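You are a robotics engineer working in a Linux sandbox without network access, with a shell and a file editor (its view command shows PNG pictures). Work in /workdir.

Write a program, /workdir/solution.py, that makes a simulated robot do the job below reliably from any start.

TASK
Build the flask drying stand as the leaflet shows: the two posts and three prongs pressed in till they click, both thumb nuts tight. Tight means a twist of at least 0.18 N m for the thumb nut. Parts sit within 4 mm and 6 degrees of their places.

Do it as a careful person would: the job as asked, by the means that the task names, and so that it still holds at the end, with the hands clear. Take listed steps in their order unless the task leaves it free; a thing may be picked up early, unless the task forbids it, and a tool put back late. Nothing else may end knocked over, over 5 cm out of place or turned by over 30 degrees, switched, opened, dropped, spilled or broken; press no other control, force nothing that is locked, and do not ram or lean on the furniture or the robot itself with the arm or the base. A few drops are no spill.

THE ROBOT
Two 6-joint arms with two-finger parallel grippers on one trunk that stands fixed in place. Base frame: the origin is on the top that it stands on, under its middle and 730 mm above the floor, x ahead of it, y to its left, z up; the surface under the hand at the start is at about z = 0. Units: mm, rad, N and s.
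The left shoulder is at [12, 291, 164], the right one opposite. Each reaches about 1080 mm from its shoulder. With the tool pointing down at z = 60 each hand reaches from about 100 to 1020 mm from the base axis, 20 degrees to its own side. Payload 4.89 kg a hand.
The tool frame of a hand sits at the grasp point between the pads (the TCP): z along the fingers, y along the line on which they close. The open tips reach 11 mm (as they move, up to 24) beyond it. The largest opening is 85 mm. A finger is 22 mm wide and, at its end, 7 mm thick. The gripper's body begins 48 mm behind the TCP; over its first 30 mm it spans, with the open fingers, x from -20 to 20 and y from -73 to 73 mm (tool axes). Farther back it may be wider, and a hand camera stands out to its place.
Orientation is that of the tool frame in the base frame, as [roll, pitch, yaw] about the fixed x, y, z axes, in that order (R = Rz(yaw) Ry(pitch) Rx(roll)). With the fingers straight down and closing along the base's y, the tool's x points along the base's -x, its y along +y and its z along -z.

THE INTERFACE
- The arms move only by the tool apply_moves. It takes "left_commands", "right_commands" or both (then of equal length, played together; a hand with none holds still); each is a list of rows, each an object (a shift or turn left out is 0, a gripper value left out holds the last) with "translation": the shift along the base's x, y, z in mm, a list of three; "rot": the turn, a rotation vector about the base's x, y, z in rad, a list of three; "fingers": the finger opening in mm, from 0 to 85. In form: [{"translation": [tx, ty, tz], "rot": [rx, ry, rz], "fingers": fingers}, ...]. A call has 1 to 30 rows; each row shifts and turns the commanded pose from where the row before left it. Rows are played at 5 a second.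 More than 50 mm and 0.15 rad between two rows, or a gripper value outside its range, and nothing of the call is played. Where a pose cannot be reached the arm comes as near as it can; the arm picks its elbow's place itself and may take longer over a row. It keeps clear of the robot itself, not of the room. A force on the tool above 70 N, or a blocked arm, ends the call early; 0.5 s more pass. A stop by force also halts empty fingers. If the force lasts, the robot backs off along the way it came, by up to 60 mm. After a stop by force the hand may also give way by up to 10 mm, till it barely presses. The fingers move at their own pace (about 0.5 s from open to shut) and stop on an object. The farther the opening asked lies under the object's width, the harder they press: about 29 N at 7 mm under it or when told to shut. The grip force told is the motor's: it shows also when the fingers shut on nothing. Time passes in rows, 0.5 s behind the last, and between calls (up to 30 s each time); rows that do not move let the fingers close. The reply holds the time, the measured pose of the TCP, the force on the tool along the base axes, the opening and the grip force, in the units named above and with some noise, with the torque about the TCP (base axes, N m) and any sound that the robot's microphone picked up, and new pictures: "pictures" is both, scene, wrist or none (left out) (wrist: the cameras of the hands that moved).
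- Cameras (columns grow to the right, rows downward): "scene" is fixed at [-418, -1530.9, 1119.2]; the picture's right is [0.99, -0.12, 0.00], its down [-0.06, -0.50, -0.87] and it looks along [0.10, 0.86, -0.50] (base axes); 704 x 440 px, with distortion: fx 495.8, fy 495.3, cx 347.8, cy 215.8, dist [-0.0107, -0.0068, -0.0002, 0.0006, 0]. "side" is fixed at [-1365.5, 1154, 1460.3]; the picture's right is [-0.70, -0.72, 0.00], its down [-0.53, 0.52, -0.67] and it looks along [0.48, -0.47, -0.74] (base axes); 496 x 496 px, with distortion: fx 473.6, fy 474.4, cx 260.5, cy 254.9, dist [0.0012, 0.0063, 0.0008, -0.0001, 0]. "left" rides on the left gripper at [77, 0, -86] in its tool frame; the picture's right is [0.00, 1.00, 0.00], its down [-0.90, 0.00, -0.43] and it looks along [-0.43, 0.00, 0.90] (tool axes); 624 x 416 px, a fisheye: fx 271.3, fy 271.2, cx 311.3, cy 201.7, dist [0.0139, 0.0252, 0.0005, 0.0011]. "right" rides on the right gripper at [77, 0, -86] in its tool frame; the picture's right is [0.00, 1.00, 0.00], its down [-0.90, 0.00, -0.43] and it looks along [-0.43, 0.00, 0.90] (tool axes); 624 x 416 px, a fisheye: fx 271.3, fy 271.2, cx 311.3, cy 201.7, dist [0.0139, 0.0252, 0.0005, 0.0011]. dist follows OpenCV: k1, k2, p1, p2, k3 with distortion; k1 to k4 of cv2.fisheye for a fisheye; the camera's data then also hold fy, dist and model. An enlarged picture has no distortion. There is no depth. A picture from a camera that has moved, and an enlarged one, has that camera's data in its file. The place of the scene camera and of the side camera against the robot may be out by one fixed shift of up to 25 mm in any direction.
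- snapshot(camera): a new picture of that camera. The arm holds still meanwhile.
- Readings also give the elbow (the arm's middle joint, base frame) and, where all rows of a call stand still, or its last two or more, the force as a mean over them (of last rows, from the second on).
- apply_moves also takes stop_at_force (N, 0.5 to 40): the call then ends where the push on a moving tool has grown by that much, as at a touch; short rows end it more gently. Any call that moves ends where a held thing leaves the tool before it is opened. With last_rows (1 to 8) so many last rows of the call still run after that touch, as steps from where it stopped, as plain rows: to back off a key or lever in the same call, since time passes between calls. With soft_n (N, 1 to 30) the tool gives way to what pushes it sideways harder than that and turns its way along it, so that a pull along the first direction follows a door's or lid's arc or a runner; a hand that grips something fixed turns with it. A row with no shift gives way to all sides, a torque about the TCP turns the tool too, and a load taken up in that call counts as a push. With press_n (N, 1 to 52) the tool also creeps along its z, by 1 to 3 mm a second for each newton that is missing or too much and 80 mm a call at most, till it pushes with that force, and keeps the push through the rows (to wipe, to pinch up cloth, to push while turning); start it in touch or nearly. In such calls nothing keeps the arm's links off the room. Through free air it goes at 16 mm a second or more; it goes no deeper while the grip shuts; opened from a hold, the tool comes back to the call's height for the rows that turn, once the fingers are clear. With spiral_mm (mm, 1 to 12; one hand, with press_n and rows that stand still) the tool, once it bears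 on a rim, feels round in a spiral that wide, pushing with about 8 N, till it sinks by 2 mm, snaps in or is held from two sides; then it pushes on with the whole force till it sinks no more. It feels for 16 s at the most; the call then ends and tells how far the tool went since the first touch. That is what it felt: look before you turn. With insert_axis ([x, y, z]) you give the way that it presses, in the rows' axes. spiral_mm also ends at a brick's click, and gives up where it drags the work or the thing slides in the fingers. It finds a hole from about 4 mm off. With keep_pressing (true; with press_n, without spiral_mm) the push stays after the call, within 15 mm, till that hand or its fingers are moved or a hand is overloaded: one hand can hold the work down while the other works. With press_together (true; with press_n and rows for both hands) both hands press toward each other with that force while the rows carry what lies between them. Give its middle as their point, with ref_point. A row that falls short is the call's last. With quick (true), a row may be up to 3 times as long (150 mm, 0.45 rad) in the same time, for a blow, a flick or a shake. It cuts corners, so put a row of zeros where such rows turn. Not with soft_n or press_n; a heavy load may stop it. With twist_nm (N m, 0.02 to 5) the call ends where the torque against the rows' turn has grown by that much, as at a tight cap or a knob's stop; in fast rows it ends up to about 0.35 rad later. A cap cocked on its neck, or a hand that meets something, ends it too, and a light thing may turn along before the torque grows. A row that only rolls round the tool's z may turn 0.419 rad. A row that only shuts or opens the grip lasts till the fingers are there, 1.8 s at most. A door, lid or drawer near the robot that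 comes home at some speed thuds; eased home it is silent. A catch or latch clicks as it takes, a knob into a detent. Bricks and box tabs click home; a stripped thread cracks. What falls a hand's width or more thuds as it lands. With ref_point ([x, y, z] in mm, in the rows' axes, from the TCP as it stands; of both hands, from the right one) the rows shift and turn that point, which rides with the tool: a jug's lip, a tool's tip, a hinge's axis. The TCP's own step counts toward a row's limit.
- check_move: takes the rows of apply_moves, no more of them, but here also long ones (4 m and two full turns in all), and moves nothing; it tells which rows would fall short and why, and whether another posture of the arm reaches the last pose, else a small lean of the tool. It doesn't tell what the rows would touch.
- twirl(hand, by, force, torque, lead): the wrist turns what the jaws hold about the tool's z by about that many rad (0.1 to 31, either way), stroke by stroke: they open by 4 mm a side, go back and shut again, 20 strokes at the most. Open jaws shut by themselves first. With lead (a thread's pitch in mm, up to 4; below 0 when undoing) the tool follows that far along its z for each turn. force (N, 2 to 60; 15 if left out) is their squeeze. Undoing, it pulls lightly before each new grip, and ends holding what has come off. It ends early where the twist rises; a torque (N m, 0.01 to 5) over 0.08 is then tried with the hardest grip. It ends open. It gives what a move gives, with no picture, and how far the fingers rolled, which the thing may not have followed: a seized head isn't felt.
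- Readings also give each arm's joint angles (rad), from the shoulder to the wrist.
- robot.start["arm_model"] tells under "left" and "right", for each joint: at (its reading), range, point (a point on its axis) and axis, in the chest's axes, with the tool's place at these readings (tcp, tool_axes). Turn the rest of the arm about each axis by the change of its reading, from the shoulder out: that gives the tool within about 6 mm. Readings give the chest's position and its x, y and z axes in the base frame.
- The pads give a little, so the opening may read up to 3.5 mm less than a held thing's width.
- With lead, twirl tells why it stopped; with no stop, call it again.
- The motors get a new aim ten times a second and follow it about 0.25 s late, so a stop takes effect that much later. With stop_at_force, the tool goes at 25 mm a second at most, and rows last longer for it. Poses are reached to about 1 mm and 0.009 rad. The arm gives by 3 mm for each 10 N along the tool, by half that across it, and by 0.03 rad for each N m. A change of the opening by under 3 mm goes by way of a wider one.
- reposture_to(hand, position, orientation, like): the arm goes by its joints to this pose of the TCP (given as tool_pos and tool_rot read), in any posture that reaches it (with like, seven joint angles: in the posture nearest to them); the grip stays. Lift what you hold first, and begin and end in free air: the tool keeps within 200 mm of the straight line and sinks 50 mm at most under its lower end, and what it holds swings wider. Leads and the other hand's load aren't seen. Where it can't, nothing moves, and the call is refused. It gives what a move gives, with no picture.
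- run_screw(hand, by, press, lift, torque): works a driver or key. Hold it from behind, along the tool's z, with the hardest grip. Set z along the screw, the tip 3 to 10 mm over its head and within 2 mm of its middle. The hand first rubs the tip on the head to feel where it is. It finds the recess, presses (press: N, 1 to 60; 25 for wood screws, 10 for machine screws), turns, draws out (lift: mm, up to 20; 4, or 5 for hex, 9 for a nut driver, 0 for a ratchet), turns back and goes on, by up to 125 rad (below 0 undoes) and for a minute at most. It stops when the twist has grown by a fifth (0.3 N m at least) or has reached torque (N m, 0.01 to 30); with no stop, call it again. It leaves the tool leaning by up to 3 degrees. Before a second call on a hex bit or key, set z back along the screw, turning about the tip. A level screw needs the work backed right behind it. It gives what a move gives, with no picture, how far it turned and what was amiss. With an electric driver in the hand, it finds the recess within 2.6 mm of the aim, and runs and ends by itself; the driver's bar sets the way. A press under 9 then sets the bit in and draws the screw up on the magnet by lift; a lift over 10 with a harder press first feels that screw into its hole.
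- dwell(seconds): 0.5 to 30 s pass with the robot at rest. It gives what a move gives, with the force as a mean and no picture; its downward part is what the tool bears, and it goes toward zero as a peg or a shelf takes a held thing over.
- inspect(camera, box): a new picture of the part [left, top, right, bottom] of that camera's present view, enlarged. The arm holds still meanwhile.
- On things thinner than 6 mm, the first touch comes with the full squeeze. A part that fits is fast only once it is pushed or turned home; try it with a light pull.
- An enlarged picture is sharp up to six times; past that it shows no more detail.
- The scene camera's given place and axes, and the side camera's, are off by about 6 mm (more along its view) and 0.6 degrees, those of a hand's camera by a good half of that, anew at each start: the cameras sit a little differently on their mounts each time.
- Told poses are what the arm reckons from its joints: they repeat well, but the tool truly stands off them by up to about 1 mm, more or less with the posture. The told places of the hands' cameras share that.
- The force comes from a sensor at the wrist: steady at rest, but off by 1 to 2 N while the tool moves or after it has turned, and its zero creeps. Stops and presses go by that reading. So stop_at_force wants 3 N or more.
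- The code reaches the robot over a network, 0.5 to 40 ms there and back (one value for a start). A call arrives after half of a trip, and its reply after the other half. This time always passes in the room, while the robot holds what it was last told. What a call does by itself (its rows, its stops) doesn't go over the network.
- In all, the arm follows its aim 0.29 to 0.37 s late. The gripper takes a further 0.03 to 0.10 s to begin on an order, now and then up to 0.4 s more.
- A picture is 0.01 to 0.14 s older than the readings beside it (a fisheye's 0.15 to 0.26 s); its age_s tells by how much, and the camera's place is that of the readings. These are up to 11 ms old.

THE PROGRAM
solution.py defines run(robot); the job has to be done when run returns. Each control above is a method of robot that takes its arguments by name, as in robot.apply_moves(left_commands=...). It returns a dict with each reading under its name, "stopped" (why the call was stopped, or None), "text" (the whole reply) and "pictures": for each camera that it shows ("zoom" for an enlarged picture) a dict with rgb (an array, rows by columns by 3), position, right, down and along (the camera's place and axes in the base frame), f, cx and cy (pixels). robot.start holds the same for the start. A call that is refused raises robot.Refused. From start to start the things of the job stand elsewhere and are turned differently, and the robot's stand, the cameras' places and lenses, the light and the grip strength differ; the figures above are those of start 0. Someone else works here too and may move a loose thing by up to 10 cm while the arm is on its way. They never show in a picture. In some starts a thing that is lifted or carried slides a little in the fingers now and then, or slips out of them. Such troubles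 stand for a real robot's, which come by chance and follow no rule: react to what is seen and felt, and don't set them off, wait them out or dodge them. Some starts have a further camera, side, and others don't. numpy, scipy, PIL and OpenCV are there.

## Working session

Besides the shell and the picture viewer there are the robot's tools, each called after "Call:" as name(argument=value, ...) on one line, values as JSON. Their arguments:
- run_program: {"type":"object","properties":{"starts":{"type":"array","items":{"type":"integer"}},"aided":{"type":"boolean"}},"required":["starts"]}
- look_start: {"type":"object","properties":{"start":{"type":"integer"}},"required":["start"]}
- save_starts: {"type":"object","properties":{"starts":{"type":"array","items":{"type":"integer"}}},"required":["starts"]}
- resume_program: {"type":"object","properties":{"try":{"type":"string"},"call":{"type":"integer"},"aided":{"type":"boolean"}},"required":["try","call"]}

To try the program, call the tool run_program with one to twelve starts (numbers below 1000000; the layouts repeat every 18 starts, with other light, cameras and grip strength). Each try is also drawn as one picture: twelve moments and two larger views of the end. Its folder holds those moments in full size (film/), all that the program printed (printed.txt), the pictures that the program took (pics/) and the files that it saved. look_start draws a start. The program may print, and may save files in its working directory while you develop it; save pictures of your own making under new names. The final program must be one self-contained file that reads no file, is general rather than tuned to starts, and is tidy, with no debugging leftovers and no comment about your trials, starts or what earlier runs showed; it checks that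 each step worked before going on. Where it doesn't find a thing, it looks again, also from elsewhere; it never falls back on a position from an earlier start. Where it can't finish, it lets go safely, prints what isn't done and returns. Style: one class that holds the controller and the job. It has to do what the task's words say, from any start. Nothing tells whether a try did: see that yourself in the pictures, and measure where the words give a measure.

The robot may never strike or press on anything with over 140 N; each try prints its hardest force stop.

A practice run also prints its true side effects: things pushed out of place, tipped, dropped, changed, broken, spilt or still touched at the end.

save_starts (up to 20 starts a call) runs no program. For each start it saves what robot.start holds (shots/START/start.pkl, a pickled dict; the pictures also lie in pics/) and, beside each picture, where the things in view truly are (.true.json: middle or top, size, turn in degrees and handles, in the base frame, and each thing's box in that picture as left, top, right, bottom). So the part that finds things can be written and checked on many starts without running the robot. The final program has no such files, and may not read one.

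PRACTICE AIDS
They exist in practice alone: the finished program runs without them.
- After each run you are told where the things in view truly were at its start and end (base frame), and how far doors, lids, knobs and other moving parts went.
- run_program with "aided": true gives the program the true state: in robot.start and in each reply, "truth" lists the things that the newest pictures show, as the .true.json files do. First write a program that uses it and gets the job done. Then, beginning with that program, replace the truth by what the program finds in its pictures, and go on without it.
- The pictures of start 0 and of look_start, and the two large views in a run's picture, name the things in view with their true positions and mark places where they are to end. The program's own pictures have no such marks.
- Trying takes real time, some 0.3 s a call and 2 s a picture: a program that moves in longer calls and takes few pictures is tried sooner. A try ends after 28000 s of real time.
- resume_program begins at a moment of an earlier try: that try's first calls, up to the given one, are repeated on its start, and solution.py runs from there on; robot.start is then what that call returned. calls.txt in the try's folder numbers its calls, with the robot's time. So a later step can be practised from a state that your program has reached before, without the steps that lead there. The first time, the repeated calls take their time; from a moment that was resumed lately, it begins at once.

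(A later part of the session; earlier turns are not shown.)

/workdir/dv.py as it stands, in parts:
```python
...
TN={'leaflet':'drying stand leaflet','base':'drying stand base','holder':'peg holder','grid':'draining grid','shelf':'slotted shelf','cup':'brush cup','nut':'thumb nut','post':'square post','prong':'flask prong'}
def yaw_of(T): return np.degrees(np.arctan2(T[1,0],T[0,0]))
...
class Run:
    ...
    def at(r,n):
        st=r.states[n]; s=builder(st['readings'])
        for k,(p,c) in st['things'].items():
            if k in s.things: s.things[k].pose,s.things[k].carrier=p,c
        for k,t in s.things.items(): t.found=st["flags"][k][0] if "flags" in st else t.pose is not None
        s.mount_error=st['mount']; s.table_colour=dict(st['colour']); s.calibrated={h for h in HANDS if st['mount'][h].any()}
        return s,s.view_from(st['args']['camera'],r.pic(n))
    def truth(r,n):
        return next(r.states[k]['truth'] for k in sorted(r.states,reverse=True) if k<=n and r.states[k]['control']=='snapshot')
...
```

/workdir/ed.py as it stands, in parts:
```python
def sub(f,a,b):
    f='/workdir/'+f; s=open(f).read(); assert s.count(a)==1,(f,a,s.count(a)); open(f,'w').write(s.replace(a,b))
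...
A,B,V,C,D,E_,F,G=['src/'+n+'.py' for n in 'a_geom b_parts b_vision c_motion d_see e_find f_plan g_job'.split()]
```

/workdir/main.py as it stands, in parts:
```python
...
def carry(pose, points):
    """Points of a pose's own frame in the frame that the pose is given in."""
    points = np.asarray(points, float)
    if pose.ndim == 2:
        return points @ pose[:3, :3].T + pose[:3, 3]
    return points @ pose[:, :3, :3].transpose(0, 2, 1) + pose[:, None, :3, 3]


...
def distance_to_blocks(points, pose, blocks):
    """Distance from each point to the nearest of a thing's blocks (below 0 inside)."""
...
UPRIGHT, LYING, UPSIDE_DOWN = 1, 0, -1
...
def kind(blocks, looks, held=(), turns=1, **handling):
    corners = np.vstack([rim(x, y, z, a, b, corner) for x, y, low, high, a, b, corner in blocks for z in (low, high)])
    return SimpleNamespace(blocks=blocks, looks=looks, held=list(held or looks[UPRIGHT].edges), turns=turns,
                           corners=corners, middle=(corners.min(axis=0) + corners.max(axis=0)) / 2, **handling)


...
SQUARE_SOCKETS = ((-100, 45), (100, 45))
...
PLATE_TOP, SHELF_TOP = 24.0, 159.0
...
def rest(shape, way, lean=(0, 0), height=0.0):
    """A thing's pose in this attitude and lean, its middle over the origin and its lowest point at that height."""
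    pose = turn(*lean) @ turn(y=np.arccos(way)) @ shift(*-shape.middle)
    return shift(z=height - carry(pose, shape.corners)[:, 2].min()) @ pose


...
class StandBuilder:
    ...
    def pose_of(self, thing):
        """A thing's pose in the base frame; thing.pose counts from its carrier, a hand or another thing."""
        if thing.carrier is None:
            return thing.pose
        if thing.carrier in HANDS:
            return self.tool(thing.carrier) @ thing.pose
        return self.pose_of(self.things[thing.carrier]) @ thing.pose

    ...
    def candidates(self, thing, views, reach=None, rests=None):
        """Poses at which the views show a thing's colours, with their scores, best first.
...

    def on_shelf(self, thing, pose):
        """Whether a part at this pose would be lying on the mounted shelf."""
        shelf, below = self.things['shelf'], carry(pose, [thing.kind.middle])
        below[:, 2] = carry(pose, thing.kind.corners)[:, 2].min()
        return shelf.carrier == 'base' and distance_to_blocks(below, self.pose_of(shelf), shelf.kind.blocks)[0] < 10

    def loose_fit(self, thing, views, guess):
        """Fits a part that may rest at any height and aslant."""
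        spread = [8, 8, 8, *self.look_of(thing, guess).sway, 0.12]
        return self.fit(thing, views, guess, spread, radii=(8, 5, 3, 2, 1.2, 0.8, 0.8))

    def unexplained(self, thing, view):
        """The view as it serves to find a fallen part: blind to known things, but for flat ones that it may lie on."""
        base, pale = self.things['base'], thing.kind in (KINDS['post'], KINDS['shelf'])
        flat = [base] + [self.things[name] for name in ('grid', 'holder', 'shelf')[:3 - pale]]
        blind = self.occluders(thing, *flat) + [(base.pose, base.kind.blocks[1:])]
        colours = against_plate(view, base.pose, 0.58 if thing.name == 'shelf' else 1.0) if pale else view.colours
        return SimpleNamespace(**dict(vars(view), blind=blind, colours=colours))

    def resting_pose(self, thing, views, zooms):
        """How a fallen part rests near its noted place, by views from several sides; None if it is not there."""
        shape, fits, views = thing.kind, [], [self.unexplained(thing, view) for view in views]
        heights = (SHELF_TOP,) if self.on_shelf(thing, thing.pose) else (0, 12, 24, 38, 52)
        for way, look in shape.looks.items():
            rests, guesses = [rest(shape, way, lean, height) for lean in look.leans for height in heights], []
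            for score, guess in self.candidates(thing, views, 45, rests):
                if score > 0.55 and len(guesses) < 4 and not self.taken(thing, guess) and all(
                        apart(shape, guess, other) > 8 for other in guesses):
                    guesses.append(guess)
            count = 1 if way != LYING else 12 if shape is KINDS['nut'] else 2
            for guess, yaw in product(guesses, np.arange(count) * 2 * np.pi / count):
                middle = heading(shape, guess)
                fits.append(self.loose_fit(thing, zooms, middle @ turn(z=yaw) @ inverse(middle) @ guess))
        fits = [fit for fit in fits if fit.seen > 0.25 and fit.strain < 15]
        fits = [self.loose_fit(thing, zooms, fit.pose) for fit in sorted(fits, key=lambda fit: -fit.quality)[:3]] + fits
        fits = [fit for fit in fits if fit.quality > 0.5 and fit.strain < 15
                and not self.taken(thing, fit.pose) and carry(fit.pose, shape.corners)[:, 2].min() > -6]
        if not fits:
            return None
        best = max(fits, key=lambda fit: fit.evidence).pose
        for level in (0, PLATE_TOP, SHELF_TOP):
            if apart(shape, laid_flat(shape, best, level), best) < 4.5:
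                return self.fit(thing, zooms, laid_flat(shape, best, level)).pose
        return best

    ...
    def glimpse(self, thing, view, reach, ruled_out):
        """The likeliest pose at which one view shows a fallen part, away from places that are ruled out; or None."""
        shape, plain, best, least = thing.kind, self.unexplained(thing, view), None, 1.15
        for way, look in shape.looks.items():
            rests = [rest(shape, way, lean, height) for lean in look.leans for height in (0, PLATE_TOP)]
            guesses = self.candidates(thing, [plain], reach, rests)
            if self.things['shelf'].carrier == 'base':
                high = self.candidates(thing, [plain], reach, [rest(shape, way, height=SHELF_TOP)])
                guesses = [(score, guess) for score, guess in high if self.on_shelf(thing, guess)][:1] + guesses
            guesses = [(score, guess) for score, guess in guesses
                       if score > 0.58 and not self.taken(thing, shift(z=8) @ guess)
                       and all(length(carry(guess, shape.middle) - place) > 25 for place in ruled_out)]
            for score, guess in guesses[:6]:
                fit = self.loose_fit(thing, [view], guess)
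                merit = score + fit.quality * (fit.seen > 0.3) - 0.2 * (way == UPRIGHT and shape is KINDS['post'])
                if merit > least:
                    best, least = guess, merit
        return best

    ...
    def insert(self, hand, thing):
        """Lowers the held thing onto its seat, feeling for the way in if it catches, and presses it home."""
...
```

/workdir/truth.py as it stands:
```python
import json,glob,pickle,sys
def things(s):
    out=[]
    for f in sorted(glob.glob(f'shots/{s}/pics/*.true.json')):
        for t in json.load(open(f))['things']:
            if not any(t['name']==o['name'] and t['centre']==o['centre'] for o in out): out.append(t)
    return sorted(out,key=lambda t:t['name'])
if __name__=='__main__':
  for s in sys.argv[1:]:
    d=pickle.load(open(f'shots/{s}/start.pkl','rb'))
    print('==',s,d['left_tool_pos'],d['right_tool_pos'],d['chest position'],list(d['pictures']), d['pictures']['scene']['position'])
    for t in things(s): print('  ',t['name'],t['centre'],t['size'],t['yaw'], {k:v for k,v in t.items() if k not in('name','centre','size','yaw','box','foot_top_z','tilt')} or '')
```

View /workdir/v/a.png

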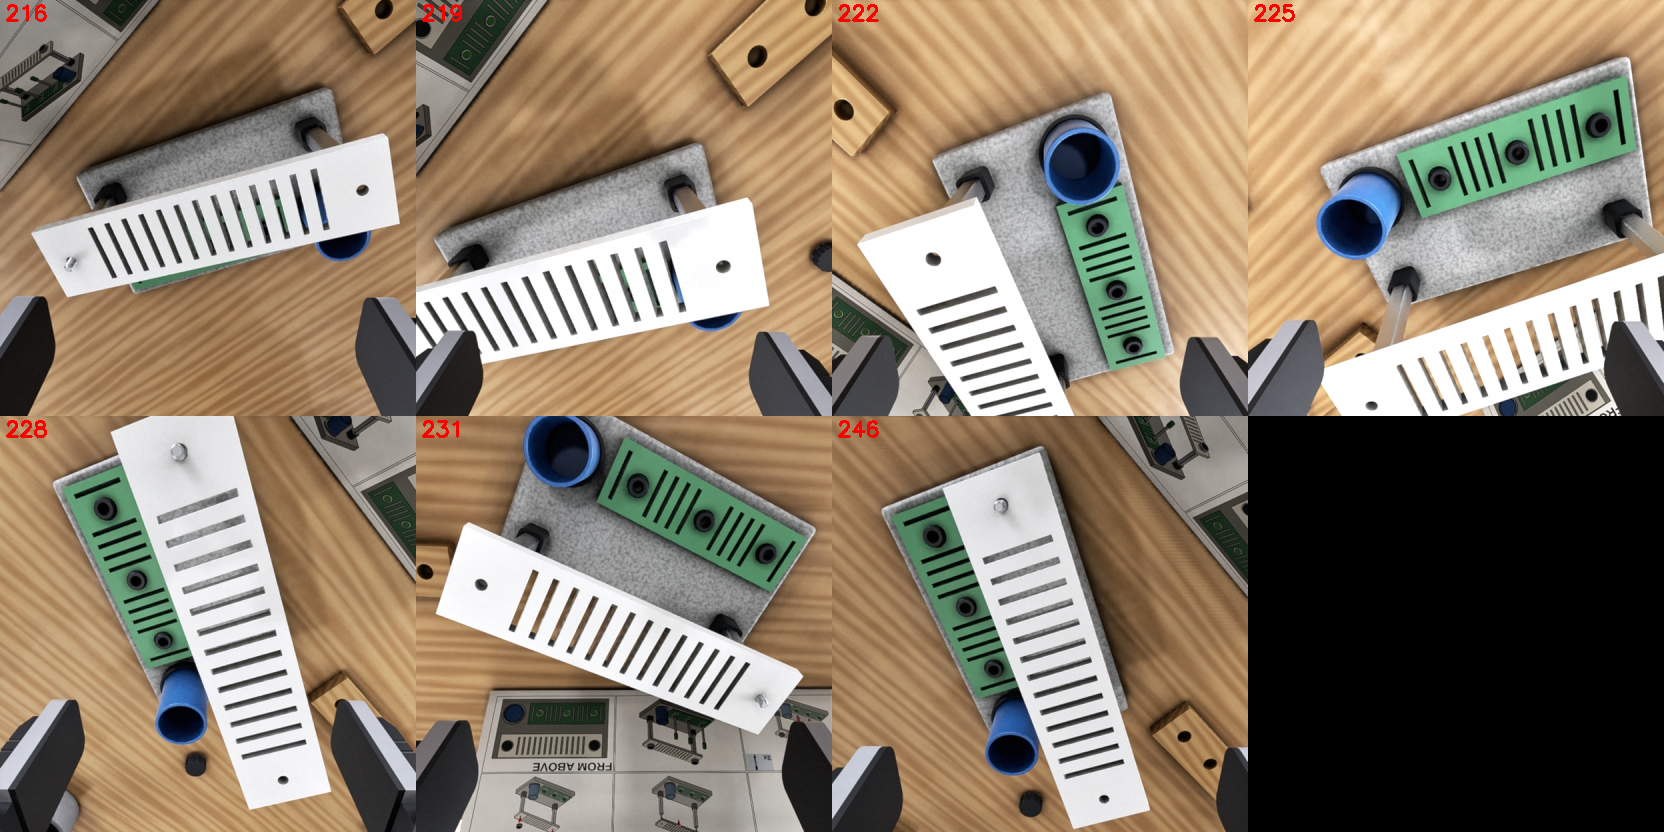

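```bash
cd /workdir; cat src/f_plan.py; cat src/d_see.py
```

```text
    # ------------------------------------------------------------ planning

    def hand_at_work(self):
        return max(HANDS, key=lambda hand: self.joints(hand)[0])

    def stance(self, hand, thing, contact, grip, hover, aside=np.eye(4), tight=False):
        """The way down to a tool pose at which the thing is taken or let go, and its cost; None if there is no room.

        tight: the fingers open little, and the thing may brush past what it lies against.
        """
        gap = thing.kind.width + (NARROW_OPENING if tight else OPENING)
        above, lifted = shift(*hover * approach(contact)) @ contact, aside @ shift(z=hover) @ contact
        low = joints_for(hand, straight(contact, above, 20))
        if self.rooms(hand, low, gap, handled=thing.name).min() < 0:
            return None
        load = spheres_of(thing.kind, inverse(grip))
        for top in self.ways_up(lifted, thing.kind.width, load):
            high = joints_for(hand, straight(lifted, top, 30))
            if self.rooms(hand, high, gap, load * [1, 1, 1, 0.55 if tight else 1], handled=thing.name).min() >= 0:
                postures = np.vstack([low, high])
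                leeway = np.minimum(postures - JOINT_LOW, JOINT_HIGH - postures).min(axis=0)
                slant = np.arccos(np.clip(-contact[2, 2], -1, 1))
                return SimpleNamespace(hand=hand, contact=contact, hover=hover, above=above, postures=postures,
                                       grip=grip, gap=gap,
                                       cost=4 * slant + 2 * np.maximum(0, 0.3 - leeway).sum() + 3 * tight)
        return None

    def way_out(self, thing):
        """The level shift that takes a thing out from under the pedestals' overhang before it is lifted."""
        pose, travel = self.pose_of(thing), np.zeros(3)
        for x, y, radius in PEDESTALS:
            missing = radius - distance_to_blocks(np.array([[x, y, 8.0]]), pose, thing.kind.blocks)[0]
            travel[:2] += 1.4 * max(0.0, missing) * unit(pose[:2, 3] - [x, y])
        return shift(*travel * (thing.carrier is None))

    def taking(self, hand, thing, grip):
        """The stance for a grip; the hand's bulk is kept on the side of the stand, where the table is known."""
        pose = self.pose_of(thing)
        contact = pose @ grip
        hover = carry(pose, thing.kind.corners)[:, 2].max() + 12 - self.lowest(contact, thing.kind.width)
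        way = (hand, thing, contact, grip, max(30, hover), self.way_out(thing))
        stance = self.stance(*way) or self.stance(*way, tight=True)
        if stance:
            outward = (pose - self.things['base'].pose)[:2, 3]
            bulk = carry(contact, hand_spheres(thing.kind.width)[:, :3])[:, :2] - pose[:2, 3]
            stance.cost += ramp(length(outward), 250, 400) * max(0, (bulk @ unit(outward)).max() - 30) / 60
        return stance

    def settings(self, hand, thing, grip, seat, roll):
        """The stances to set a thing, so gripped, on its seat, the best first; roll: the wrist's angle before."""
        stances = []
        if thing.kind is KINDS['nut'] and seat[2, 3] > PLATE_TOP and grip[2, 2] > -0.995:
            return []
        for spin in np.arange(thing.kind.turns) * 2 * np.pi / thing.kind.turns:
            contact = seat @ turn(z=spin) @ grip
            level = contact[2, 2] < -0.35 and abs(contact[2, 1]) < 0.25
            stance = level and self.stance(hand, thing, contact, grip, thing.kind.lead_in + 10)
            if stance:
                camera = carry(inverse(self.things['base'].pose) @ stance.above, CAMERA)[0]
                stance.cost += 0.1 * abs(stance.postures[0, 5] - roll) + length(camera[:2]) / 200
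                stance.spin = turn(z=spin)
                stances.append(stance)
        return sorted(stances, key=lambda stance: stance.cost)

    def grips(self, thing, seat):
        """Tool poses in the thing's frame whose finger tips stay off the ground, here and at the seat.

        Each comes with its own cost and the least that its stances can cost.
        """
        pose, shape = self.pose_of(thing), thing.kind
        lean = abs(np.arccos(np.clip(pose[2, 2], -1, 1)) - np.arccos(attitude(pose)))
        tips = np.vstack([points([-11, 11], [-gap / 2 - 7, gap / 2 + 7], [finger_reach(gap)])
                          for gap in (shape.width, shape.width + OPENING)])
        for spot, spin, tilt in product(shape.spots, np.arange(shape.turns) * 2 * np.pi / shape.turns, TILTS):
            grip = shift(*spot) @ turn(z=spin) @ turn(y=tilt) @ DOWN
            ups = np.array([pose[2, :3], attitude(seat) * UP if attitude(seat) else -unit(grip[:3, 2] * [1, 1, 0])])
            slants = np.arccos(np.clip(-ups @ grip[:3, 2], -1, 1))
            if slants.max() < 1.1 and abs(ups[0] @ grip[:3, 1]) < 0.1 + lean:
                for up in ups:
                    way = up - (up @ grip[:3, 1]) * grip[:3, 1]
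                    missing = (shape.corners @ up).min() + 2.5 - (carry(grip, tips) @ up).min()
                    grip = shift(*way * max(0, missing) / (way @ up)) @ grip
                astray = length(np.subtract(spot, shape.spots[0]))
                yield 0.3 * (astray > 0) + astray / 120 + slants ** 2 @ [0.7, 0.9], 4 * slants.sum(), grip

    def plan(self, thing, seat):
        """The cheapest stance to take a thing such that it can then be set on its seat, or None."""
        best = None
        for offset, slant, grip in sorted(self.grips(thing, seat), key=lambda one: one[0] + one[1]):
            if best and best.cost < offset + slant:
                break
            for hand in HANDS:
                taking = self.taking(hand, thing, grip)
                if taking is None or (best and best.cost < offset + taking.cost):
                    continue
                for setting in self.settings(hand, thing, grip, seat, taking.postures[0, 5])[:1]:
                    taking.cost += offset + setting.cost + 0.2 * (hand != self.hand_at_work())
                    if best is None or taking.cost < best.cost:
                        taking.ways = self.ways_to(hand, taking.postures)
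                        if taking.ways:
                            taking.cost += 2 * (1 - ramp(taking.ways.gap, 28, 90))
                            best = min(best or taking, taking, key=lambda stance: stance.cost)
        return best

    def distances(self, spots, thing):
        """For each obstacle but this thing, how far the points are from it."""
        return [distance_to_blocks(spots, pose, blocks)
                for pose, blocks, name in self.obstacles() if name != thing.name]

    def handy(self, thing, place):
        """Whether a thing that rested at this place could be taken for its seat, or at least be stood upright."""
        noted, goals = (thing.pose, thing.carrier), [self.things['base'].pose @ SEATS[thing.name]]
        if attitude(place) == LYING and thing.name not in IN_HOLDER:
            goals += self.free_places(thing, UPRIGHT)[:1]
        thing.pose, thing.carrier = place, None
        handy = any(self.plan(thing, goal) for goal in goals)
        thing.pose, thing.carrier = noted
        return handy

    def free_places(self, thing, way):
        """A few poses in this attitude on the table near the stand, clear of other things."""
        resting, spheres = rest(thing.kind, way), spheres_of(thing.kind, np.eye(4))
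        places = np.array([shift(x, y) @ turn(z=yaw) @ resting for x, y, yaw in
                           points(range(170, 451, 35), range(-315, 316, 35), np.arange(8) * np.pi / 4)])
        spots = carry(places, spheres[:, :3])
        rooms = self.distances(spots, thing)
        rooms += [length(spots[..., :2] - (x, y)) - 1.7 * radius for x, y, radius in PEDESTALS]
        rooms += [560 - spots[..., 0], 420 - abs(spots[..., 1])]
        room = (np.min(rooms, axis=0) - spheres[:, 3]).min(axis=1)
        liking = np.minimum(room, 70) - 0.02 * length(places[:, :2, 3] - [330, 0])
        liking += self.random.uniform(0, 12, len(room))
        return [places[index] for index in np.argsort(-liking)[:6] if room[index] > 12]

    def places_for(self, thing):
        """Free places to put a thing down at: the better attitudes first, and of each the handy places first."""
        for way in (LYING, UPRIGHT) if thing.name in IN_HOLDER else (UPRIGHT, LYING, UPSIDE_DOWN):
            awkward = []
            for place in self.free_places(thing, way) if way in thing.kind.looks else ():
                if way != LYING or self.handy(thing, place):
                    yield place
                else:
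                    awkward.append(place)
            yield from awkward

    def crowding(self, thing, places):
        """How far other things stand into the room that fingers and hand need to take a thing at these places."""
        floor, total = carry(thing.pose, thing.kind.corners)[:, 2].min(), 0.0
        for radius in (thing.kind.width / 2 + 30, 105):
            middles = places * [1, 1, 0] + (floor + radius) * UP
            gaps = self.distances(middles, thing)
            gaps += [length(places[..., :2] - (x, y)) - size for x, y, size in PEDESTALS]
            total = total + (np.maximum(0, radius - np.array(gaps)) ** 2).sum(axis=0)
        return np.sqrt(total)

    def pushes(self, thing):
        """Level pushes on a thing's sides that would give it more room, the best first."""
        shape, frame, found = thing.kind, heading(thing.kind, thing.pose), []
        corners, spots = carry(thing.pose, shape.corners), carry(thing.pose, shape.spots)
        middle, spheres = frame[:3, 3], spheres_of(shape, thing.pose)
        inertia = 0.4 * (length((corners - middle)[:, :2]) ** 2).max()

        def room(travel):
            return np.min(np.array(self.distances(spheres[:, :3] + travel, thing)) - spheres[:, 3])

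        crowded, least = self.crowding(thing, spots).min(), min(room(0), 0) - 2
        for side in np.arange(8) * np.pi / 4:
            outward, across = (frame @ turn(z=side))[:3, :2].T
            face = corners[corners @ outward > (corners @ outward).max() - 3]
            height = max(corners[:, 2].min() + 2.5, face[:, 2].min() - 1)
            offsets = np.linspace((face @ across).min() - 2, (face @ across).max() + 2, 5)
            for offset, slant in product(offsets, (-0.45, 0, 0.45)):
                point = outward * (face @ outward).max() + across * offset + height * UP
                way, lever = -turn(z=slant)[:3, :3] @ outward, np.cross(UP, point - middle)
                drift = np.linalg.solve(np.eye(3) + np.outer(lever, lever) / inertia, way)
                flow = drift + np.cross(UP, spots - middle) * (lever @ drift) / inertia
                tried = sum(length(point - old.point) < 8 and way @ old.way > 0.8 for old in thing.nudges)
                for stroke in (20, 40, 65, 100):
                    if room(stroke * drift) < least:
                        break
                    gain = crowded - self.crowding(thing, spots + stroke * flow).min() - 0.1 * stroke
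                    gain += self.random.uniform(0, 5) - 6 * abs(slant) - 100 * tried
                    found.append(SimpleNamespace(point=point, outward=outward, way=way, stroke=stroke,
                                                 drift=stroke * drift, gain=gain))
        return sorted(found, key=lambda push: -push.gain)

    def push_starts(self, hand, push):
        """Tool poses with the shut finger tips just before the point of a push, the steepest first."""
        poses, yaw = [], np.arctan2(push.outward[1], push.outward[0])
        for tilt, spin, distance in product((0, 0.3, -0.3, 0.6, -0.6), np.arange(4) * np.pi / 2, (11, 14, 18, 24)):
            pose = turn(z=yaw + spin) @ turn(y=tilt) @ DOWN @ shift(z=-finger_reach(0))
            poses.append(shift(*push.point - distance * push.way - self.lowest(pose, 0) * UP) @ pose)
        poses = np.array(poses)
        joints = joints_for(hand, poses)
        free = np.isfinite(joints).all(axis=1)
        if free.any():
            free[free] = self.rooms(hand, joints[free], 0).min(axis=0) >= 0
        return [group[clear][0] for group, clear in zip(poses.reshape(-1, 4, 4, 4), free.reshape(-1, 4)) if clear.any()]

    def plan_push(self, thing):
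        """The best push that a hand has room for, with that hand, its start and its way there; or None."""
        starts = {}
        for push, hand in product(self.pushes(thing), sorted(HANDS, key=lambda hand: hand != self.hand_at_work())):
            key = (hand, *push.point, *push.way)
            if key not in starts:
                starts[key] = self.push_starts(hand, push)
            for start in starts[key]:
                end = shift(*push.stroke * push.way) @ start
                along = joints_for(hand, np.vstack([straight(self.drawn_back(end, 0), end, 25), straight(end, start)]))
                if self.rooms(hand, along, 0, np.empty((0, 4)), thing.name).min() >= 0:
                    down = joints_for(hand, straight(start, self.drawn_back(start, 0), 20))
                    push.ways = self.rooms(hand, down, 0).min() >= 0 and self.ways_to(hand, np.vstack([along, down]))
                    if push.ways:
                        push.hand, push.start = hand, start
                        return push
        return None

    # ------------------------------------------------------------ seeing

    def view_from(self, hand, picture):
        told = shift(*picture['position'])
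        told[:3, :3] = np.c_[picture['right'], picture['down'], picture['along']]
        fisheye = picture.get('model') == 'fisheye'
        if fisheye:
            colour = table_colour(picture['rgb'])
            self.table_colour[hand] = self.table_colour.get(hand, 140 * WOOD) if colour is None else colour
        smooth = cv2.GaussianBlur(picture['rgb'].astype(np.float32), (0, 0), 0.6)
        image = (smooth + 8) * (WOOD / self.table_colour[hand])
        own, other = (np.column_stack(self.robot_spheres(name)) for name in (hand, other_hand(hand)))
        return SimpleNamespace(
            hand=hand, told=told, tool=self.tool(hand), error=self.mount_error[hand],
            focal=np.array([picture['f'], picture.get('fy', picture['f'])]),
            centre=np.array([picture['cx'], picture['cy']]), lens=picture['dist'] if fisheye else None,
            image=image, size=image.shape[:2], colours=colour_maps(image) if fisheye else None, blind=(),
            spheres=np.vstack([own[:WRIST_PARTS], other, MAST]) + [0, 0, 0, 4], fingers=finger_blocks(self.gap(hand)))

    def snapshot(self, hand):
        return self.view_from(hand, self.call('snapshot', camera=hand)['pictures'][hand])

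    def enlarge(self, view, spots):
        """An enlarged picture of these points, or the view itself where that would gain little."""
        pixels = project(view, spots)
        low, high = pixels.min(axis=0), pixels.max(axis=0)
        size = max((high - low).max() + 16, 70)
        if size > 280:
            return view
        corner = np.clip((low + high - size) / 2, 0, np.array(view.size[::-1]) - size)
        box = [int(value) for value in (*corner, *(corner.astype(int) + int(size)))]
        return self.view_from(view.hand, self.call('inspect', camera=view.hand, box=box)['pictures']['zoom'])

    def riders(self, thing):
        return [other for other in self.things.values() if other.carrier == thing.name]

    def occluders(self, *left_out):
        return [(self.pose_of(thing), thing.kind.blocks) for thing in self.things.values()
                if self.known(thing) and thing.found and not any(thing is other for other in left_out)]

    def known(self, thing):
        return thing.pose is not None and (thing.carrier not in self.things or self.known(self.things[thing.carrier]))

    def look_of(self, thing, pose):
        return thing.kind.looks.get(attitude(pose), thing.kind.looks[UPRIGHT])

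    def probes_of(self, thing, pose, view):
        """A thing's probes with those of what rides on it, less those that the riders hide."""
        riders, own, groups = self.riders(thing), self.look_of(thing, pose), {}
        eye, covered = camera_pose(view)[:3, 3], thing.name == 'base' and len(riders) > 0
        for part in [thing] + riders:
            if part is thing:
                probes = own.probes + own.around
            else:
                probes = part.kind.looks[UPRIGHT].probes[:1 if covered else None]
            for index, (colour, spots) in enumerate(probes):
                spots = spots if part is thing else carry(part.pose, spots)
                if riders and self.known(thing):
                    towards = carry(thing.pose, spots) - eye
                    hits = [distance_to_hit(eye, unit(towards), self.pose_of(rider), rider.kind.blocks)
                            for rider in riders if rider is not part]
                    spots = spots[np.min(hits + [length(towards)], axis=0) >= length(towards)]
                if covered:
                    key = ('steel' if part is thing and colour == 'pale' else colour,)
                else:
                    key = (colour, part.name.split()[0], index)
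                groups.setdefault(key, []).extend(spots)
        return [(key[0], carry(pose, spots)) for key, spots in groups.items() if len(spots) > 1]

    def edges_of(self, thing, pose):
        """A thing's outlines; the holder, wood on wood, is told by those of its pegs."""
        if thing.carrier in HANDS:
            return thing.kind.held
        return self.look_of(thing, pose).edges or [(carry(rider.pose, corners), cue) for rider in self.riders(thing)
                                                   for corners, cue in rider.kind.looks[UPRIGHT].edges]

    def hiders(self, thing, pose):
        """What can hide the outlines of a thing at this pose."""
        riders = self.riders(thing)
        return self.occluders(thing, *riders) + [(pose @ rider.pose, rider.kind.blocks) for rider in riders
                                                 if thing.name != 'holder']

    def candidates(self, thing, views, reach=None, rests=None):
        """Poses at which the views show a thing's colours, with their scores, best first.

        reach: how far from its last place to look. rests: the poses to lay on the table, if not the one that it had.
        """
        shape, area, found = thing.kind, TABLE, []
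        if reach is not None:
            x, y, _ = carry(thing.pose, shape.middle)
            area, rests = (x - reach, x + reach, y - reach, y + reach), rests or [shift(-x, -y) @ thing.pose]
        depths = [depth_map(view, self.occluders(thing, *self.riders(thing))) for view in views]
        for pose in rests or [np.eye(4)]:
            turns = shape.turns if abs(pose[2, 2]) > 0.999 else 1
            yaws = np.arange(0, 2 * np.pi / turns, np.radians(4.5)) if turns <= 4 else [0.0]
            if thing.name == 'leaflet':
                yaws = np.arange(-2.1, -1.0, 0.035)
            close = reach is not None and reach < 30
            if close and turns <= 4:
                yaws = np.arange(-3, 4) * 0.03
            cell = 2.0 if close else 4.0 if length(shape.corners - shape.middle).max() > 140 else 3.0
            found += [(score, place @ pose)
                      for score, place in match(views, depths, self.probes_of(thing, pose, views[0]), area, yaws, cell)]
        return sorted(found, key=lambda one: -one[0])
```

```bash
cd /workdir; cat ed.py; cat > /tmp/e1.py <<'EOF'
import sys; sys.path.insert(0,'/workdir')
from ed import *
sub(E_, '''    def on_shelf(self, thing, pose):
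        """Whether a part at this pose would be lying on the mounted shelf."""
        shelf, below = self.things['shelf'], carry(pose, [thing.kind.middle])
        below[:, 2] = carry(pose, thing.kind.corners)[:, 2].min()
        return shelf.carrier == 'base' and distance_to_blocks(below, self.pose_of(shelf), shelf.kind.blocks)[0] < 10
''', '''    def aloft(self, thing, pose):
        """Whether a part at this pose would be lying on the mounted shelf or, the shelf itself, on a post."""
        shelf, below = self.things['shelf'], carry(pose, [thing.kind.middle])
        if thing is shelf:
            studs = carry(self.things['base'].pose, [(x, y, SHELF_TOP) for x, y in SQUARE_SOCKETS])
            return distance_to_blocks(studs, pose, shelf.kind.blocks).min() < 10
        below[:, 2] = carry(pose, thing.kind.corners)[:, 2].min()
        return shelf.carrier == 'base' and distance_to_blocks(below, self.pose_of(shelf), shelf.kind.blocks)[0] < 10
''')
sub(E_, "if self.on_shelf(thing, thing.pose) else", "if self.aloft(thing, thing.pose) else")
sub(E_, '''            if self.things['shelf'].carrier == 'base':
                high''', '''            if self.things['post 2'].carrier == 'base':
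                high''')
sub(E_, "if self.on_shelf(thing, guess)][:1]", "if self.aloft(thing, guess)][:1]")
EOF
python3 /tmp/e1.py; cat > t12.py <<'EOF'
from dv import *
R=Run('026_start121')
def tilt(P): return np.degrees(np.arccos(np.clip(P[2,2],-1,1)))
print([(t['centre'],t.get('tilt'),t.get('turn')) for t in R.truth(215) if t['name']==TN['shelf']])
ns=[k for k in sorted(R.states) if k>=215 and R.states[k]['control']=='snapshot']
for n in (215,230,245,218,221,224,227,233,236):
    s,v=R.at(n); th=s.things['shelf']; th.found=False
    plain=s.unexplained(th,v)
    high=s.candidates(th,[plain],330,[rest(th.kind,UPRIGHT,height=SHELF_TOP)])
    print(n,[(round(sc,2),carry(g,th.kind.middle).round().tolist(),round(yaw_of(g)),s.aloft(th,g),round(s.loose_fit(th,[v],g).quality,2)) for sc,g in high[:3]])
    g=s.glimpse(th,v,330,[]); print('   glimpse',None if g is None else carry(g,th.kind.middle).round())
EOF
time python3 t12.py
```

```text
def sub(f,a,b):
    f='/workdir/'+f; s=open(f).read(); assert s.count(a)==1,(f,a,s.count(a)); open(f,'w').write(s.replace(a,b))
def between(f,a,b,new):
    f='/workdir/'+f; s=open(f).read(); assert s.count(a)==1,(f,a,s.count(a)); i=s.index(a); j=s.index(b,i) if b else len(s); open(f,'w').write(s[:i]+new+s[j:])
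A,B,V,C,D,E_,F,G=['src/'+n+'.py' for n in 'a_geom b_parts b_vision c_motion d_see e_find f_plan g_job'.split()]Traceback (most recent call last):
  File "/workdir/t12.py", line 4, in <module>
    print([(t['centre'],t.get('tilt'),t.get('turn')) for t in R.truth(215) if t['name']==TN['shelf']])
                                                              ~~~~~~~^^^^^
TypeError: 'NoneType' object is not iterable

real	0m0.467s
user	0m0.372s
sys	0m0.064s
```

```bash
cd /workdir; cat src/c_motion.py; cat tail.py | head -120
```

```text
class StandBuilder:
    """The controller and the job."""

    def __init__(self, robot):
        self.robot = robot
        self.readings = robot.start
        self.catches = 0
        self.random = np.random.default_rng(0)
        self.things = {name: SimpleNamespace(name=name, kind=KINDS[name.split()[0]], pose=None, carrier=None,
                                             found=False, confirmed=False, done=False, misfits=0, nudges=[])
                       for name in NAMES}
        for name, pose in IN_HOLDER.items():
            self.things[name].pose, self.things[name].carrier, self.things[name].found = pose, 'holder', True
        self.mount_error = {hand: np.zeros(6) for hand in HANDS}
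        self.calibrated = set()
        self.leaflet_doubt = 9.0
        self.table_colour = {}

    # ------------------------------------------------------------ state

    def call(self, control, **arguments):
        """Works a control; keeps the readings, and count of the catches that were heard to snap in or pop out."""
        reply = getattr(self.robot, control)(**arguments)
        if 'left_tool_pos' in reply:
            self.readings = reply
        heard = str(reply.get('heard') or '')
        self.catches += heard.count('snap') - heard.count('pop')
        return reply

    def tool(self, hand):
        pose = shift(*self.readings[hand + '_tool_pos'])
        pose[:3, :3] = Rotation.from_euler('xyz', self.readings[hand + '_tool_rot']).as_matrix()
        return pose

    def joints(self, hand):
        return np.delete(self.readings[hand + '_joint angles'], 2)

    def gap(self, hand):
        return float(np.clip(self.readings[hand + '_finger_gap'], 0, 85))

    def pose_of(self, thing):
        """A thing's pose in the base frame; thing.pose counts from its carrier, a hand or another thing."""
        if thing.carrier is None:
            return thing.pose
        if thing.carrier in HANDS:
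            return self.tool(thing.carrier) @ thing.pose
        return self.pose_of(self.things[thing.carrier]) @ thing.pose

    def put(self, thing, pose, carrier=None):
        """Notes that a thing is at this pose of the base frame and rides on that carrier."""
        thing.carrier, thing.pose, thing.found = carrier, np.eye(4), True
        thing.pose = inverse(self.pose_of(thing)) @ pose

    def lose(self, thing):
        """Notes that a thing has to be looked for again, first on the table under its last place."""
        pose = self.pose_of(thing)
        self.put(thing, shift(z=-carry(pose, thing.kind.corners)[:, 2].min()) @ pose)
        thing.found = thing.confirmed = thing.done = False

    def held_by(self, hand):
        return next((thing for thing in self.things.values() if thing.carrier == hand), None)

    def standing(self):
        """The known things that are in no hand."""
        return [thing for thing in self.things.values() if self.known(thing) and thing.carrier not in HANDS]

    def robot_spheres(self, hand, joints=None):
        """Middles and radii of the spheres that cover an arm and its hand."""
        poses, arm = forward(hand, self.joints(hand) if joints is None else joints)
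        spheres = hand_spheres(self.gap(hand))
        return np.vstack([arm[0], carry(poses[0], spheres[:, :3])]), np.r_[ARM_RADII, spheres[:, 3]]

    # ------------------------------------------------------------ room to move

    def load_of(self, hand):
        thing = self.held_by(hand)
        return None if thing is None else spheres_of(thing.kind, thing.pose)

    def rooms(self, hand, joints, gap, load=None, handled=None, floor=0.0, other=None):
        """The room beyond the safety margins (below 0: too close); a row for each hazard, a column for each posture.

        The first row is that of the shoulder's housing, which no posture but the swing can mend.
        load: spheres of a held thing in the tool frame. handled: name of the thing that is taken or let go.
        floor: least height of hand and load. other: the other arm's joints; without them only its pedestal counts.
        """
        joints = np.atleast_2d(joints)
        if not np.isfinite(joints).all():
            return np.full((1, len(joints)), -np.inf)
        poses, arm = forward(hand, joints)
        spheres = hand_spheres(gap) if load is None else np.vstack([hand_spheres(gap), load])
        middles = np.concatenate([arm, carry(poses, spheres[:, :3])], axis=1)
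        radii = np.r_[ARM_RADII, spheres[:, 3]]
        margins = np.where(radii > 30, 14.0, np.where(radii > 10, 7.0, 1.0))
        margins[:UPPER_PARTS], margins[WRIST_PARTS] = 3.0, 40.0
        others, other_radii = self.robot_spheres(other_hand(hand), other)
        count = PEDESTAL if other is None else None
        gripper = len(ARM_RADII) + 4
        own = np.arange(len(radii)) < len(ARM_RADII) + len(hand_spheres(gap))
        berth = np.where(own, 28.0, -8.0 if handled else 20.0)
        wide = radii + berth
        rooms = [
            np.full(len(joints), np.inf),
            gaps_between(middles[:, WRIST_PARTS:], wide[WRIST_PARTS:], arm[:, :UPPER_PARTS], radii[:UPPER_PARTS]) + 1,
            gaps_between(middles[:, gripper:], wide[gripper:], arm[:, FOREARM_PARTS], radii[FOREARM_PARTS]) - 2,
            gaps_between(middles, wide, others[:count], other_radii[:count]),
            gaps_between(middles, radii + berth.clip(6, 14), MAST[:, :3], MAST[:, 3]),
            (middles[:, UPPER_PARTS:, 2] - (radii + margins)[UPPER_PARTS:]).min(axis=1) - floor,
        ]
        low = np.flatnonzero((middles[..., 2] - radii).min(axis=0) < 320)
        low = low[low >= PEDESTAL]
        for pose, blocks, name in self.obstacles():
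            chosen = low if name != handled else low[(radii[low] > 14) & (load is None)]
            chosen = chosen[(length(middles[:, chosen] - pose[:3, 3]) - radii[chosen]).min(axis=0) < span(blocks) + 40]
            distance = distance_to_blocks(middles[:, chosen], pose, blocks) - (radii + margins)[chosen]
            rooms[0] = np.minimum(rooms[0], distance[:, chosen < HOUSING].min(axis=1, initial=np.inf))
            doubt = self.leaflet_doubt if name == 'leaflet' else 0.0
            rooms.append(distance[:, chosen >= HOUSING].min(axis=1, initial=np.inf) - doubt)
        return np.array(rooms)

    def slack(self, hand, poses, handled=None):
        """For each tool pose, the least room that the hand has with its present load and the other arm as it stands."""
        return self.rooms(hand, joints_for(hand, poses), self.gap(hand), self.load_of(hand), handled,
                          other=self.joints(other_hand(hand))).min(axis=0)

    def obstacles(self):
        """Pose, blocks and name of all that is in the way, with stand-ins for tall things not yet found."""
        found = [(self.pose_of(thing), thing.kind.blocks, thing.name) for thing in self.standing()]
        return found + [(np.eye(4), zone, 'unknown') for name, zone in UNSEEN_ZONES.items()
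                        if self.things[name].pose is None]

    def route(self, hand, end, other, tries):
        """Legs of joint angles to a posture, above the low things and past the other arm's posture; or None.

        It gives the other arm and the mast a wide berth if it can, and nothing less room than its two ends do.
        """
        start, gap, load = self.joints(hand), self.gap(hand), self.load_of(hand)

        def room(postures):
            return self.rooms(hand, postures, gap, load, floor=TRAVEL_FLOOR, other=other)

        def leg(first, last):
            return np.linspace(first, last, 2 + int(abs(last - first).max() / 0.035))

        if abs(end - start).max() < 0.03:
            return []
        direct = room(leg(start, end))
        at_ends = direct[:, [0, -1]].min(axis=1, keepdims=True) - 1
        if (direct[:, -1] < np.minimum(-3, direct[:, 0])).any() or direct[0].min() < min(0, at_ends[0, 0]):
            return None
        for berth, attempt in product((30, 0), range(tries // 2)):
            least = np.minimum(at_ends, berth * np.isin(np.arange(len(direct)), (3, 4))[:, None])
            spread = np.array([0.3, 0.3, 0.4, 0.0, 0.1, 0.8]) * min(1.5, 0.2 + 5 * attempt / tries)
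            stops = [start]
            for share in () if attempt == 0 else (self.random.uniform(0.3, 0.7),) if attempt % 2 else (0.1, 0.9):
                change = self.random.normal(size=6) * spread
                change[1:3] -= self.random.uniform(0, 0.4) * np.array([0.4, 0.6])
                change[3] = change[1] + change[2]
                stops.append(np.clip(start + share * (end - start) + change, JOINT_LOW + 0.1, JOINT_HIGH - 0.1))
            stops.append(end)
            legs = [leg(first, last) for first, last in zip(stops, stops[1:])]
            if all((room(postures) >= least).all() for postures in (stops, np.vstack(legs)[::5], *legs)):
                return legs
        return None

    def ways_to(self, hand, postures):
        """Routes for both arms: the idle one clear of all these postures, then the hand to the last; or None."""
        idle = other_hand(hand)
        poses, arm = forward(hand, postures)
        spheres = hand_spheres(85)
        middles, radii = np.concatenate([arm, carry(poses, spheres[:, :3])], axis=1), np.r_[ARM_RADII, spheres[:, 3]]
        parkings, failures = PARKINGS + [self.joints(idle)], 0
        gaps = [gaps_between(middles, radii, *(part[PEDESTAL:] for part in self.robot_spheres(idle, parked))).min()
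                for parked in parkings]
        liking = np.minimum(gaps, 100) - np.arange(len(parkings))
        liking[-1] += 45 * (parkings[-1][0] < -1)
        for index in np.argsort(-liking):
            if failures < 3 and gaps[index] > 28:
                aside = self.route(idle, parkings[index], self.joints(hand), 30)
                legs = None if aside is None else self.route(hand, postures[-1], parkings[index], 200)
                if legs is not None:
                    return SimpleNamespace(routes={idle: aside, hand: legs}, gap=gaps[index])
                failures += aside is not None
        return None

    # ------------------------------------------------------------ moving

    def play(self, hand, poses, rest=0, speed=1.0, **options):
        """Moves the tool through closely spaced poses in few rows; tells why it stopped short, or None."""
        rows, last = [], self.tool(hand)
        for pose, following in zip(poses, list(poses[1:]) + [None]):
            if following is None or (length(following[:3, 3] - last[:3, 3]) > 45 * speed
                                     or length(rotation_between(last, following)) > 0.14):
                rows.append(row(pose[:3, 3] - last[:3, 3], rotation_between(last, pose)))
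                last = pose
        rows += [row()] * rest
        for first in range(0, len(rows), 30):
            stopped = self.call('apply_moves', **{hand + '_commands': rows[first:first + 30]}, **options)['stopped']
            if stopped:
                return stopped
        if length((last - self.tool(hand))[:3, 3]) > 9:
            self.call('dwell', seconds=1.0)
        return 'it fell short' if length((last - self.tool(hand))[:3, 3]) > 9 else None

    def move(self, hand, pose, **options):
        return self.play(hand, straight(self.tool(hand), pose)[1:], **options)

    def set_gap(self, hand, gap):
        self.call('apply_moves', **{hand + '_commands': [{'fingers': float(gap)}] * 2})

    def lowest(self, pose, gap, load=None):
        spheres = hand_spheres(gap) if load is None else np.vstack([hand_spheres(gap), load])
        return (carry(pose, spheres[:, :3])[:, 2] - spheres[:, 3]).min()

    def drawn_back(self, pose, gap, load=None):
        """The pose drawn back along the tool till hand and load are above the low things."""
        rise = max(0.0, TRAVEL_FLOOR + 12 - self.lowest(pose, gap, load))
        return pose @ shift(z=-rise / max(0.4, -pose[2, 2]))

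    def ways_up(self, pose, gap, load):
        """The poses above the low things that are reached along the tool and straight up."""
        drawn = self.drawn_back(pose, gap, load)
        return [drawn] if pose[2, 2] < -0.999 else [drawn, shift(z=(drawn - pose)[2, 3]) @ pose]

    def must(self, stopped):
        if stopped:
            raise RuntimeError(f'a move ended early: {stopped}')

    def rise(self, hand):
        """Takes the hand up out of the low things, the way that leaves most room."""
        here, gap, load = self.tool(hand), self.gap(hand), self.load_of(hand)
        if self.lowest(here, gap, load) < TRAVEL_FLOOR + 6:
            ends = self.ways_up(here, gap, load)
            rooms = [self.slack(hand, straight(here, end)).clip(max=0).mean() for end in ends]
            self.must(self.move(hand, ends[np.argmax(rooms)]))

    def follow(self, ways):
        for hand, legs in ways.routes.items():
            for postures in legs:
                self.must(self.play(hand, forward(hand, postures)[0][1:], rest=2 * (postures is legs[-1])))

    def reach(self, hand, postures):
        """Goes to the last of these postures with the other arm clear of them all; tells whether there was a way."""
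        self.rise(hand)
        ways = self.ways_to(hand, postures) if np.isfinite(postures).all() else None
        if ways is not None:
            self.follow(ways)
        return ways is not None


# ======== development tracing
import pickle, time, copy, traceback
_TN={'leaflet':'drying stand leaflet','base':'drying stand base','holder':'peg holder','grid':'draining grid','shelf':'slotted shelf','cup':'brush cup','nut':'thumb nut','post':'square post','prong':'flask prong'}
np.set_printoptions(suppress=True,precision=2,linewidth=250)
class Traced(StandBuilder):
    hush=0
    def loose_fit(s,*a):
        s.hush=1
        try: return super().loose_fit(*a)
        finally: s.hush=0
    def __init__(s,robot):
        s.log=open('log.txt','w'); s.n=0; s.depth=0; s.states={}; s.truth=[]; s.marks={}
        super().__init__(robot)
    def say(s,*a): s.log.write(' '*s.depth+' '.join(str(x) for x in a)+'\n'); s.log.flush()
    def state(s):
        return dict(readings={a:b for a,b in s.readings.items() if a not in('pictures','arm_model','text')},things={n:(None if t.pose is None else t.pose.copy(),t.carrier) for n,t in s.things.items()},flags={n:(t.found,t.done) for n,t in s.things.items()},catches=s.catches,mount=copy.deepcopy(s.mount_error),colour=dict(s.table_colour))
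    def call(s,control,**k):
        if control in('snapshot','inspect'): s.states[s.n+1]=dict(s.state(),control=control,args=k)
        try: r=super().call(control,**k)
        except Exception as e:
            s.say('#REFUSED',control,e); raise
        s.n+=1
        h=k.get('hand') or k.get('camera') or ('left' if 'left_commands' in k else 'right' if 'right_commands' in k else s.hand_at_work())
        if control in('snapshot','inspect'):
            s.states[s.n]['truth']=r.get('truth')
            s.say('#%d'%s.n,control,h,k.get('box',''),('HEARD '+r['heard']) if r.get('heard') else '')
            if control=='snapshot' and r.get('truth'): s.truth=r['truth']
        else:
            o={a:b for a,b in k.items() if not a.endswith('commands') and a!='hand'}; rows=k.get(h+'_commands',[])
            s.say('#%d'%s.n,'t%.0f'%r['t'],control if control!='apply_moves' else 'mv%d'%len(rows),h[0],o or '',r[h+'_tool_pos'],'F',r[h+'_ft_force'],'Tz',r[h+'_wrist_torque'][2],'g',r[h+'_finger_gap'],('STOP '+r['stopped'][:110]) if r['stopped'] else '',('HEARD '+r['heard']) if r.get('heard') else '',*[l[:150] for l in r['text'].split('\n') if 'since the first touch' in l])
        return r
    def err(s,thing):
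        if not s.known(thing): return 'unknown'
        P=s.pose_of(thing); c=carry(P,thing.kind.middle); out='at %s yaw %.1f tilt %.1f'%(c.round(1),np.degrees(np.arctan2(P[1,0],P[0,0])),np.degrees(np.arccos(np.clip(P[2,2],-1,1))))
        tr=[t for t in s.truth if t['name']==_TN[thing.name.split()[0]]]
        if tr:
            t=min(tr,key=lambda t:length(c-t['centre'])); out+=' | TRUE d %s yaw %s tilt %s'%((c-t['centre']).round(1),t['yaw'],t.get('tilt'))
        return out
def _wrap(name):
    f=getattr(StandBuilder,name)
    def g(s,*a,**k):
        th=[x for x in a if hasattr(x,'kind')]; t0=time.process_time()
        quiet=name in('plan_push','fit','plan','candidates','twist_home','room_to_roll')
        if name=='install': s.marks[s.n]=s.state()
        if not quiet: s.say('>',name,*[x.name for x in th],*[x for x in a if isinstance(x,(str,int))]); s.depth+=1
        try: r=f(s,*a,**k)
        except Exception as e:
            if not quiet: s.depth-=1
            s.say('< EXC',name,repr(e)[:200]); raise
        if not quiet: s.depth-=1
        if name=='fit' and s.hush: pass
        elif name=='fit': s.say('fit',th[0].name,'q %.2f seen %.2f'%(r.quality,r.seen),'moved',(r.pose-a[2])[:3,3],(1000*rotation_between(a[2],r.pose)).round(0),('mount %s strain %.1f'%(r.mount,r.strain)) if 'mount' in k else '')
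        elif name=='candidates':
            if len(a)<3 or a[2]!=12 or r[0][0]<0.75: s.say('cand',th[0].name,a[2:3],[(round(x[0],2),*x[1][:2,3].round().tolist()) for x in r[:3]])
        elif name=='plan': s.say('plan',th[0].name,r and (r.hand,r.contact[:3,3].round(),'tilt %.0f'%np.degrees(np.arccos(min(1,-r.contact[2,2]))),'cost %.1f'%r.cost),'%.1fs'%(time.process_time()-t0))
        elif name in('track','spot','measure_in_hand','in_place','examine'): s.say('<',name,r,s.err(th[0]),('inhand %s pitch %.1f'%(th[0].pose[:3,3],np.degrees(np.arctan2(th[0].pose[0,2],-th[0].pose[2,2])))) if th[0].carrier in HANDS else '')
        elif name=='plan_push': s.say('plan_push',th[0].name,r and (r.hand,r.point.round(),r.way,r.stroke,'gain %.0f'%r.gain),'%.1fs'%(time.process_time()-t0))
        elif name=='glimpse': s.say('<',name,None if r is None else (carry(r,th[0].kind.middle).round(),attitude(r)))
        elif r is not None and not r: s.say('<',name,r)
        return r
    setattr(Traced,name,g)
for _n in 'fit plan candidates track spot measure_in_hand calibrate pick grasp bring insert tighten twist_home push_home install shift_aside measure_base sits lose stand_back in_place glimpse examine set_down nudge plan_push'.split():
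    if hasattr(StandBuilder,_n): _wrap(_n)
RESUME=None
def run(robot):
    global print
    s=Traced(robot); _p=print; print=lambda *a:(s.say('PRINT',*a),_p(*a))
    try:
        if RESUME:
            st=pickle.loads(RESUME); s.mount_error=st['mount']; s.table_colour=st['colour']; s.calibrated=set(HANDS); s.catches=st['catches']
            for n,t in s.things.items(): (t.pose,t.carrier),(t.found,t.done)=st['things'][n],st['flags'][n]
            s.look_round=lambda:True; _i=s.install; s.install=lambda t:t.done or _i(t)
        s.build()
    except Exception: s.say(traceback.format_exc()); __import__('builtins').print(traceback.format_exc()[-300:])
    finally: pickle.dump(s.states,open('states.pkl','wb')); pickle.dump(s.marks,open('marks.pkl','wb'))
```

```bash
cd /workdir; sed -i '/R.truth/d' t12.py; time python3 t12.py
```

```text
215 [(0.98, [423.0, 55.0, 164.0], 61, np.True_, np.float64(0.93)), (0.86, [408.0, 31.0, 164.0], 62, np.True_, np.float64(0.65)), (0.86, [436.0, 80.0, 164.0], 61, np.True_, np.float64(0.65))]
   glimpse [423.  55. 164.]
230 [(0.9, [418.0, 55.0, 164.0], 68, np.True_, np.float64(0.82)), (0.83, [410.0, 34.0, 164.0], 66, np.True_, np.float64(0.62)), (0.78, [399.0, 65.0, 164.0], 76, np.True_, np.float64(0.19))]
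   glimpse [418.  55. 164.]
245 [(0.74, [413.0, 49.0, 164.0], 68, np.True_, np.float64(0.59)), (0.71, [658.0, -249.0, 164.0], 74, np.False_, np.float64(0.06)), (0.7, [714.0, -266.0, 164.0], 172, np.False_, np.float64(0.17))]
   glimpse [413.  49. 164.]
218 [(0.9, [421.0, 54.0, 164.0], 61, np.True_, np.float64(0.3)), (0.86, [410.0, 32.0, 164.0], 63, np.True_, np.float64(0.63)), (0.8, [391.0, 1.0, 164.0], 63, np.True_, np.float64(0.28))]
   glimpse [365.  40.  29.]
221 [(0.66, [449.0, -49.0, 164.0], 150, np.True_, np.float64(0.21)), (0.65, [397.0, 10.0, 164.0], 68, np.True_, np.float64(0.3)), (0.65, [586.0, -129.0, 164.0], 12, np.False_, np.float64(0.16))]
   glimpse None
224 [(0.78, [359.0, 12.0, 164.0], 73, np.True_, np.float64(0.15)), (0.73, [393.0, 48.0, 164.0], 85, np.True_, np.float64(0.09)), (0.73, [382.0, 17.0, 164.0], 90, np.True_, np.float64(0.06))]
   glimpse None
227 [(0.77, [624.0, -194.0, 164.0], 77, np.False_, np.float64(0.13)), (0.76, [617.0, -233.0, 164.0], 81, np.False_, np.float64(0.11)), (0.75, [424.0, 56.0, 164.0], 61, np.True_, np.float64(1.0))]
   glimpse [424.  56. 164.]
233 [(0.79, [408.0, 15.0, 164.0], 67, np.True_, np.float64(0.58)), (0.76, [391.0, 8.0, 164.0], 58, np.True_, np.float64(0.69)), (0.74, [365.0, -23.0, 164.0], 54, np.True_, np.float64(0.47))]
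   glimpse [408.  15. 164.]
236 [(0.68, [610.0, -224.0, 164.0], 119, np.False_, np.float64(0.15)), (0.65, [592.0, -187.0, 164.0], 44, np.False_, np.float64(0.1)), (0.64, [629.0, -227.0, 164.0], 127, np.False_, np.float64(0.17))]
   glimpse None
real	0m20.498s
user	0m19.762s
sys	0m0.685s
```

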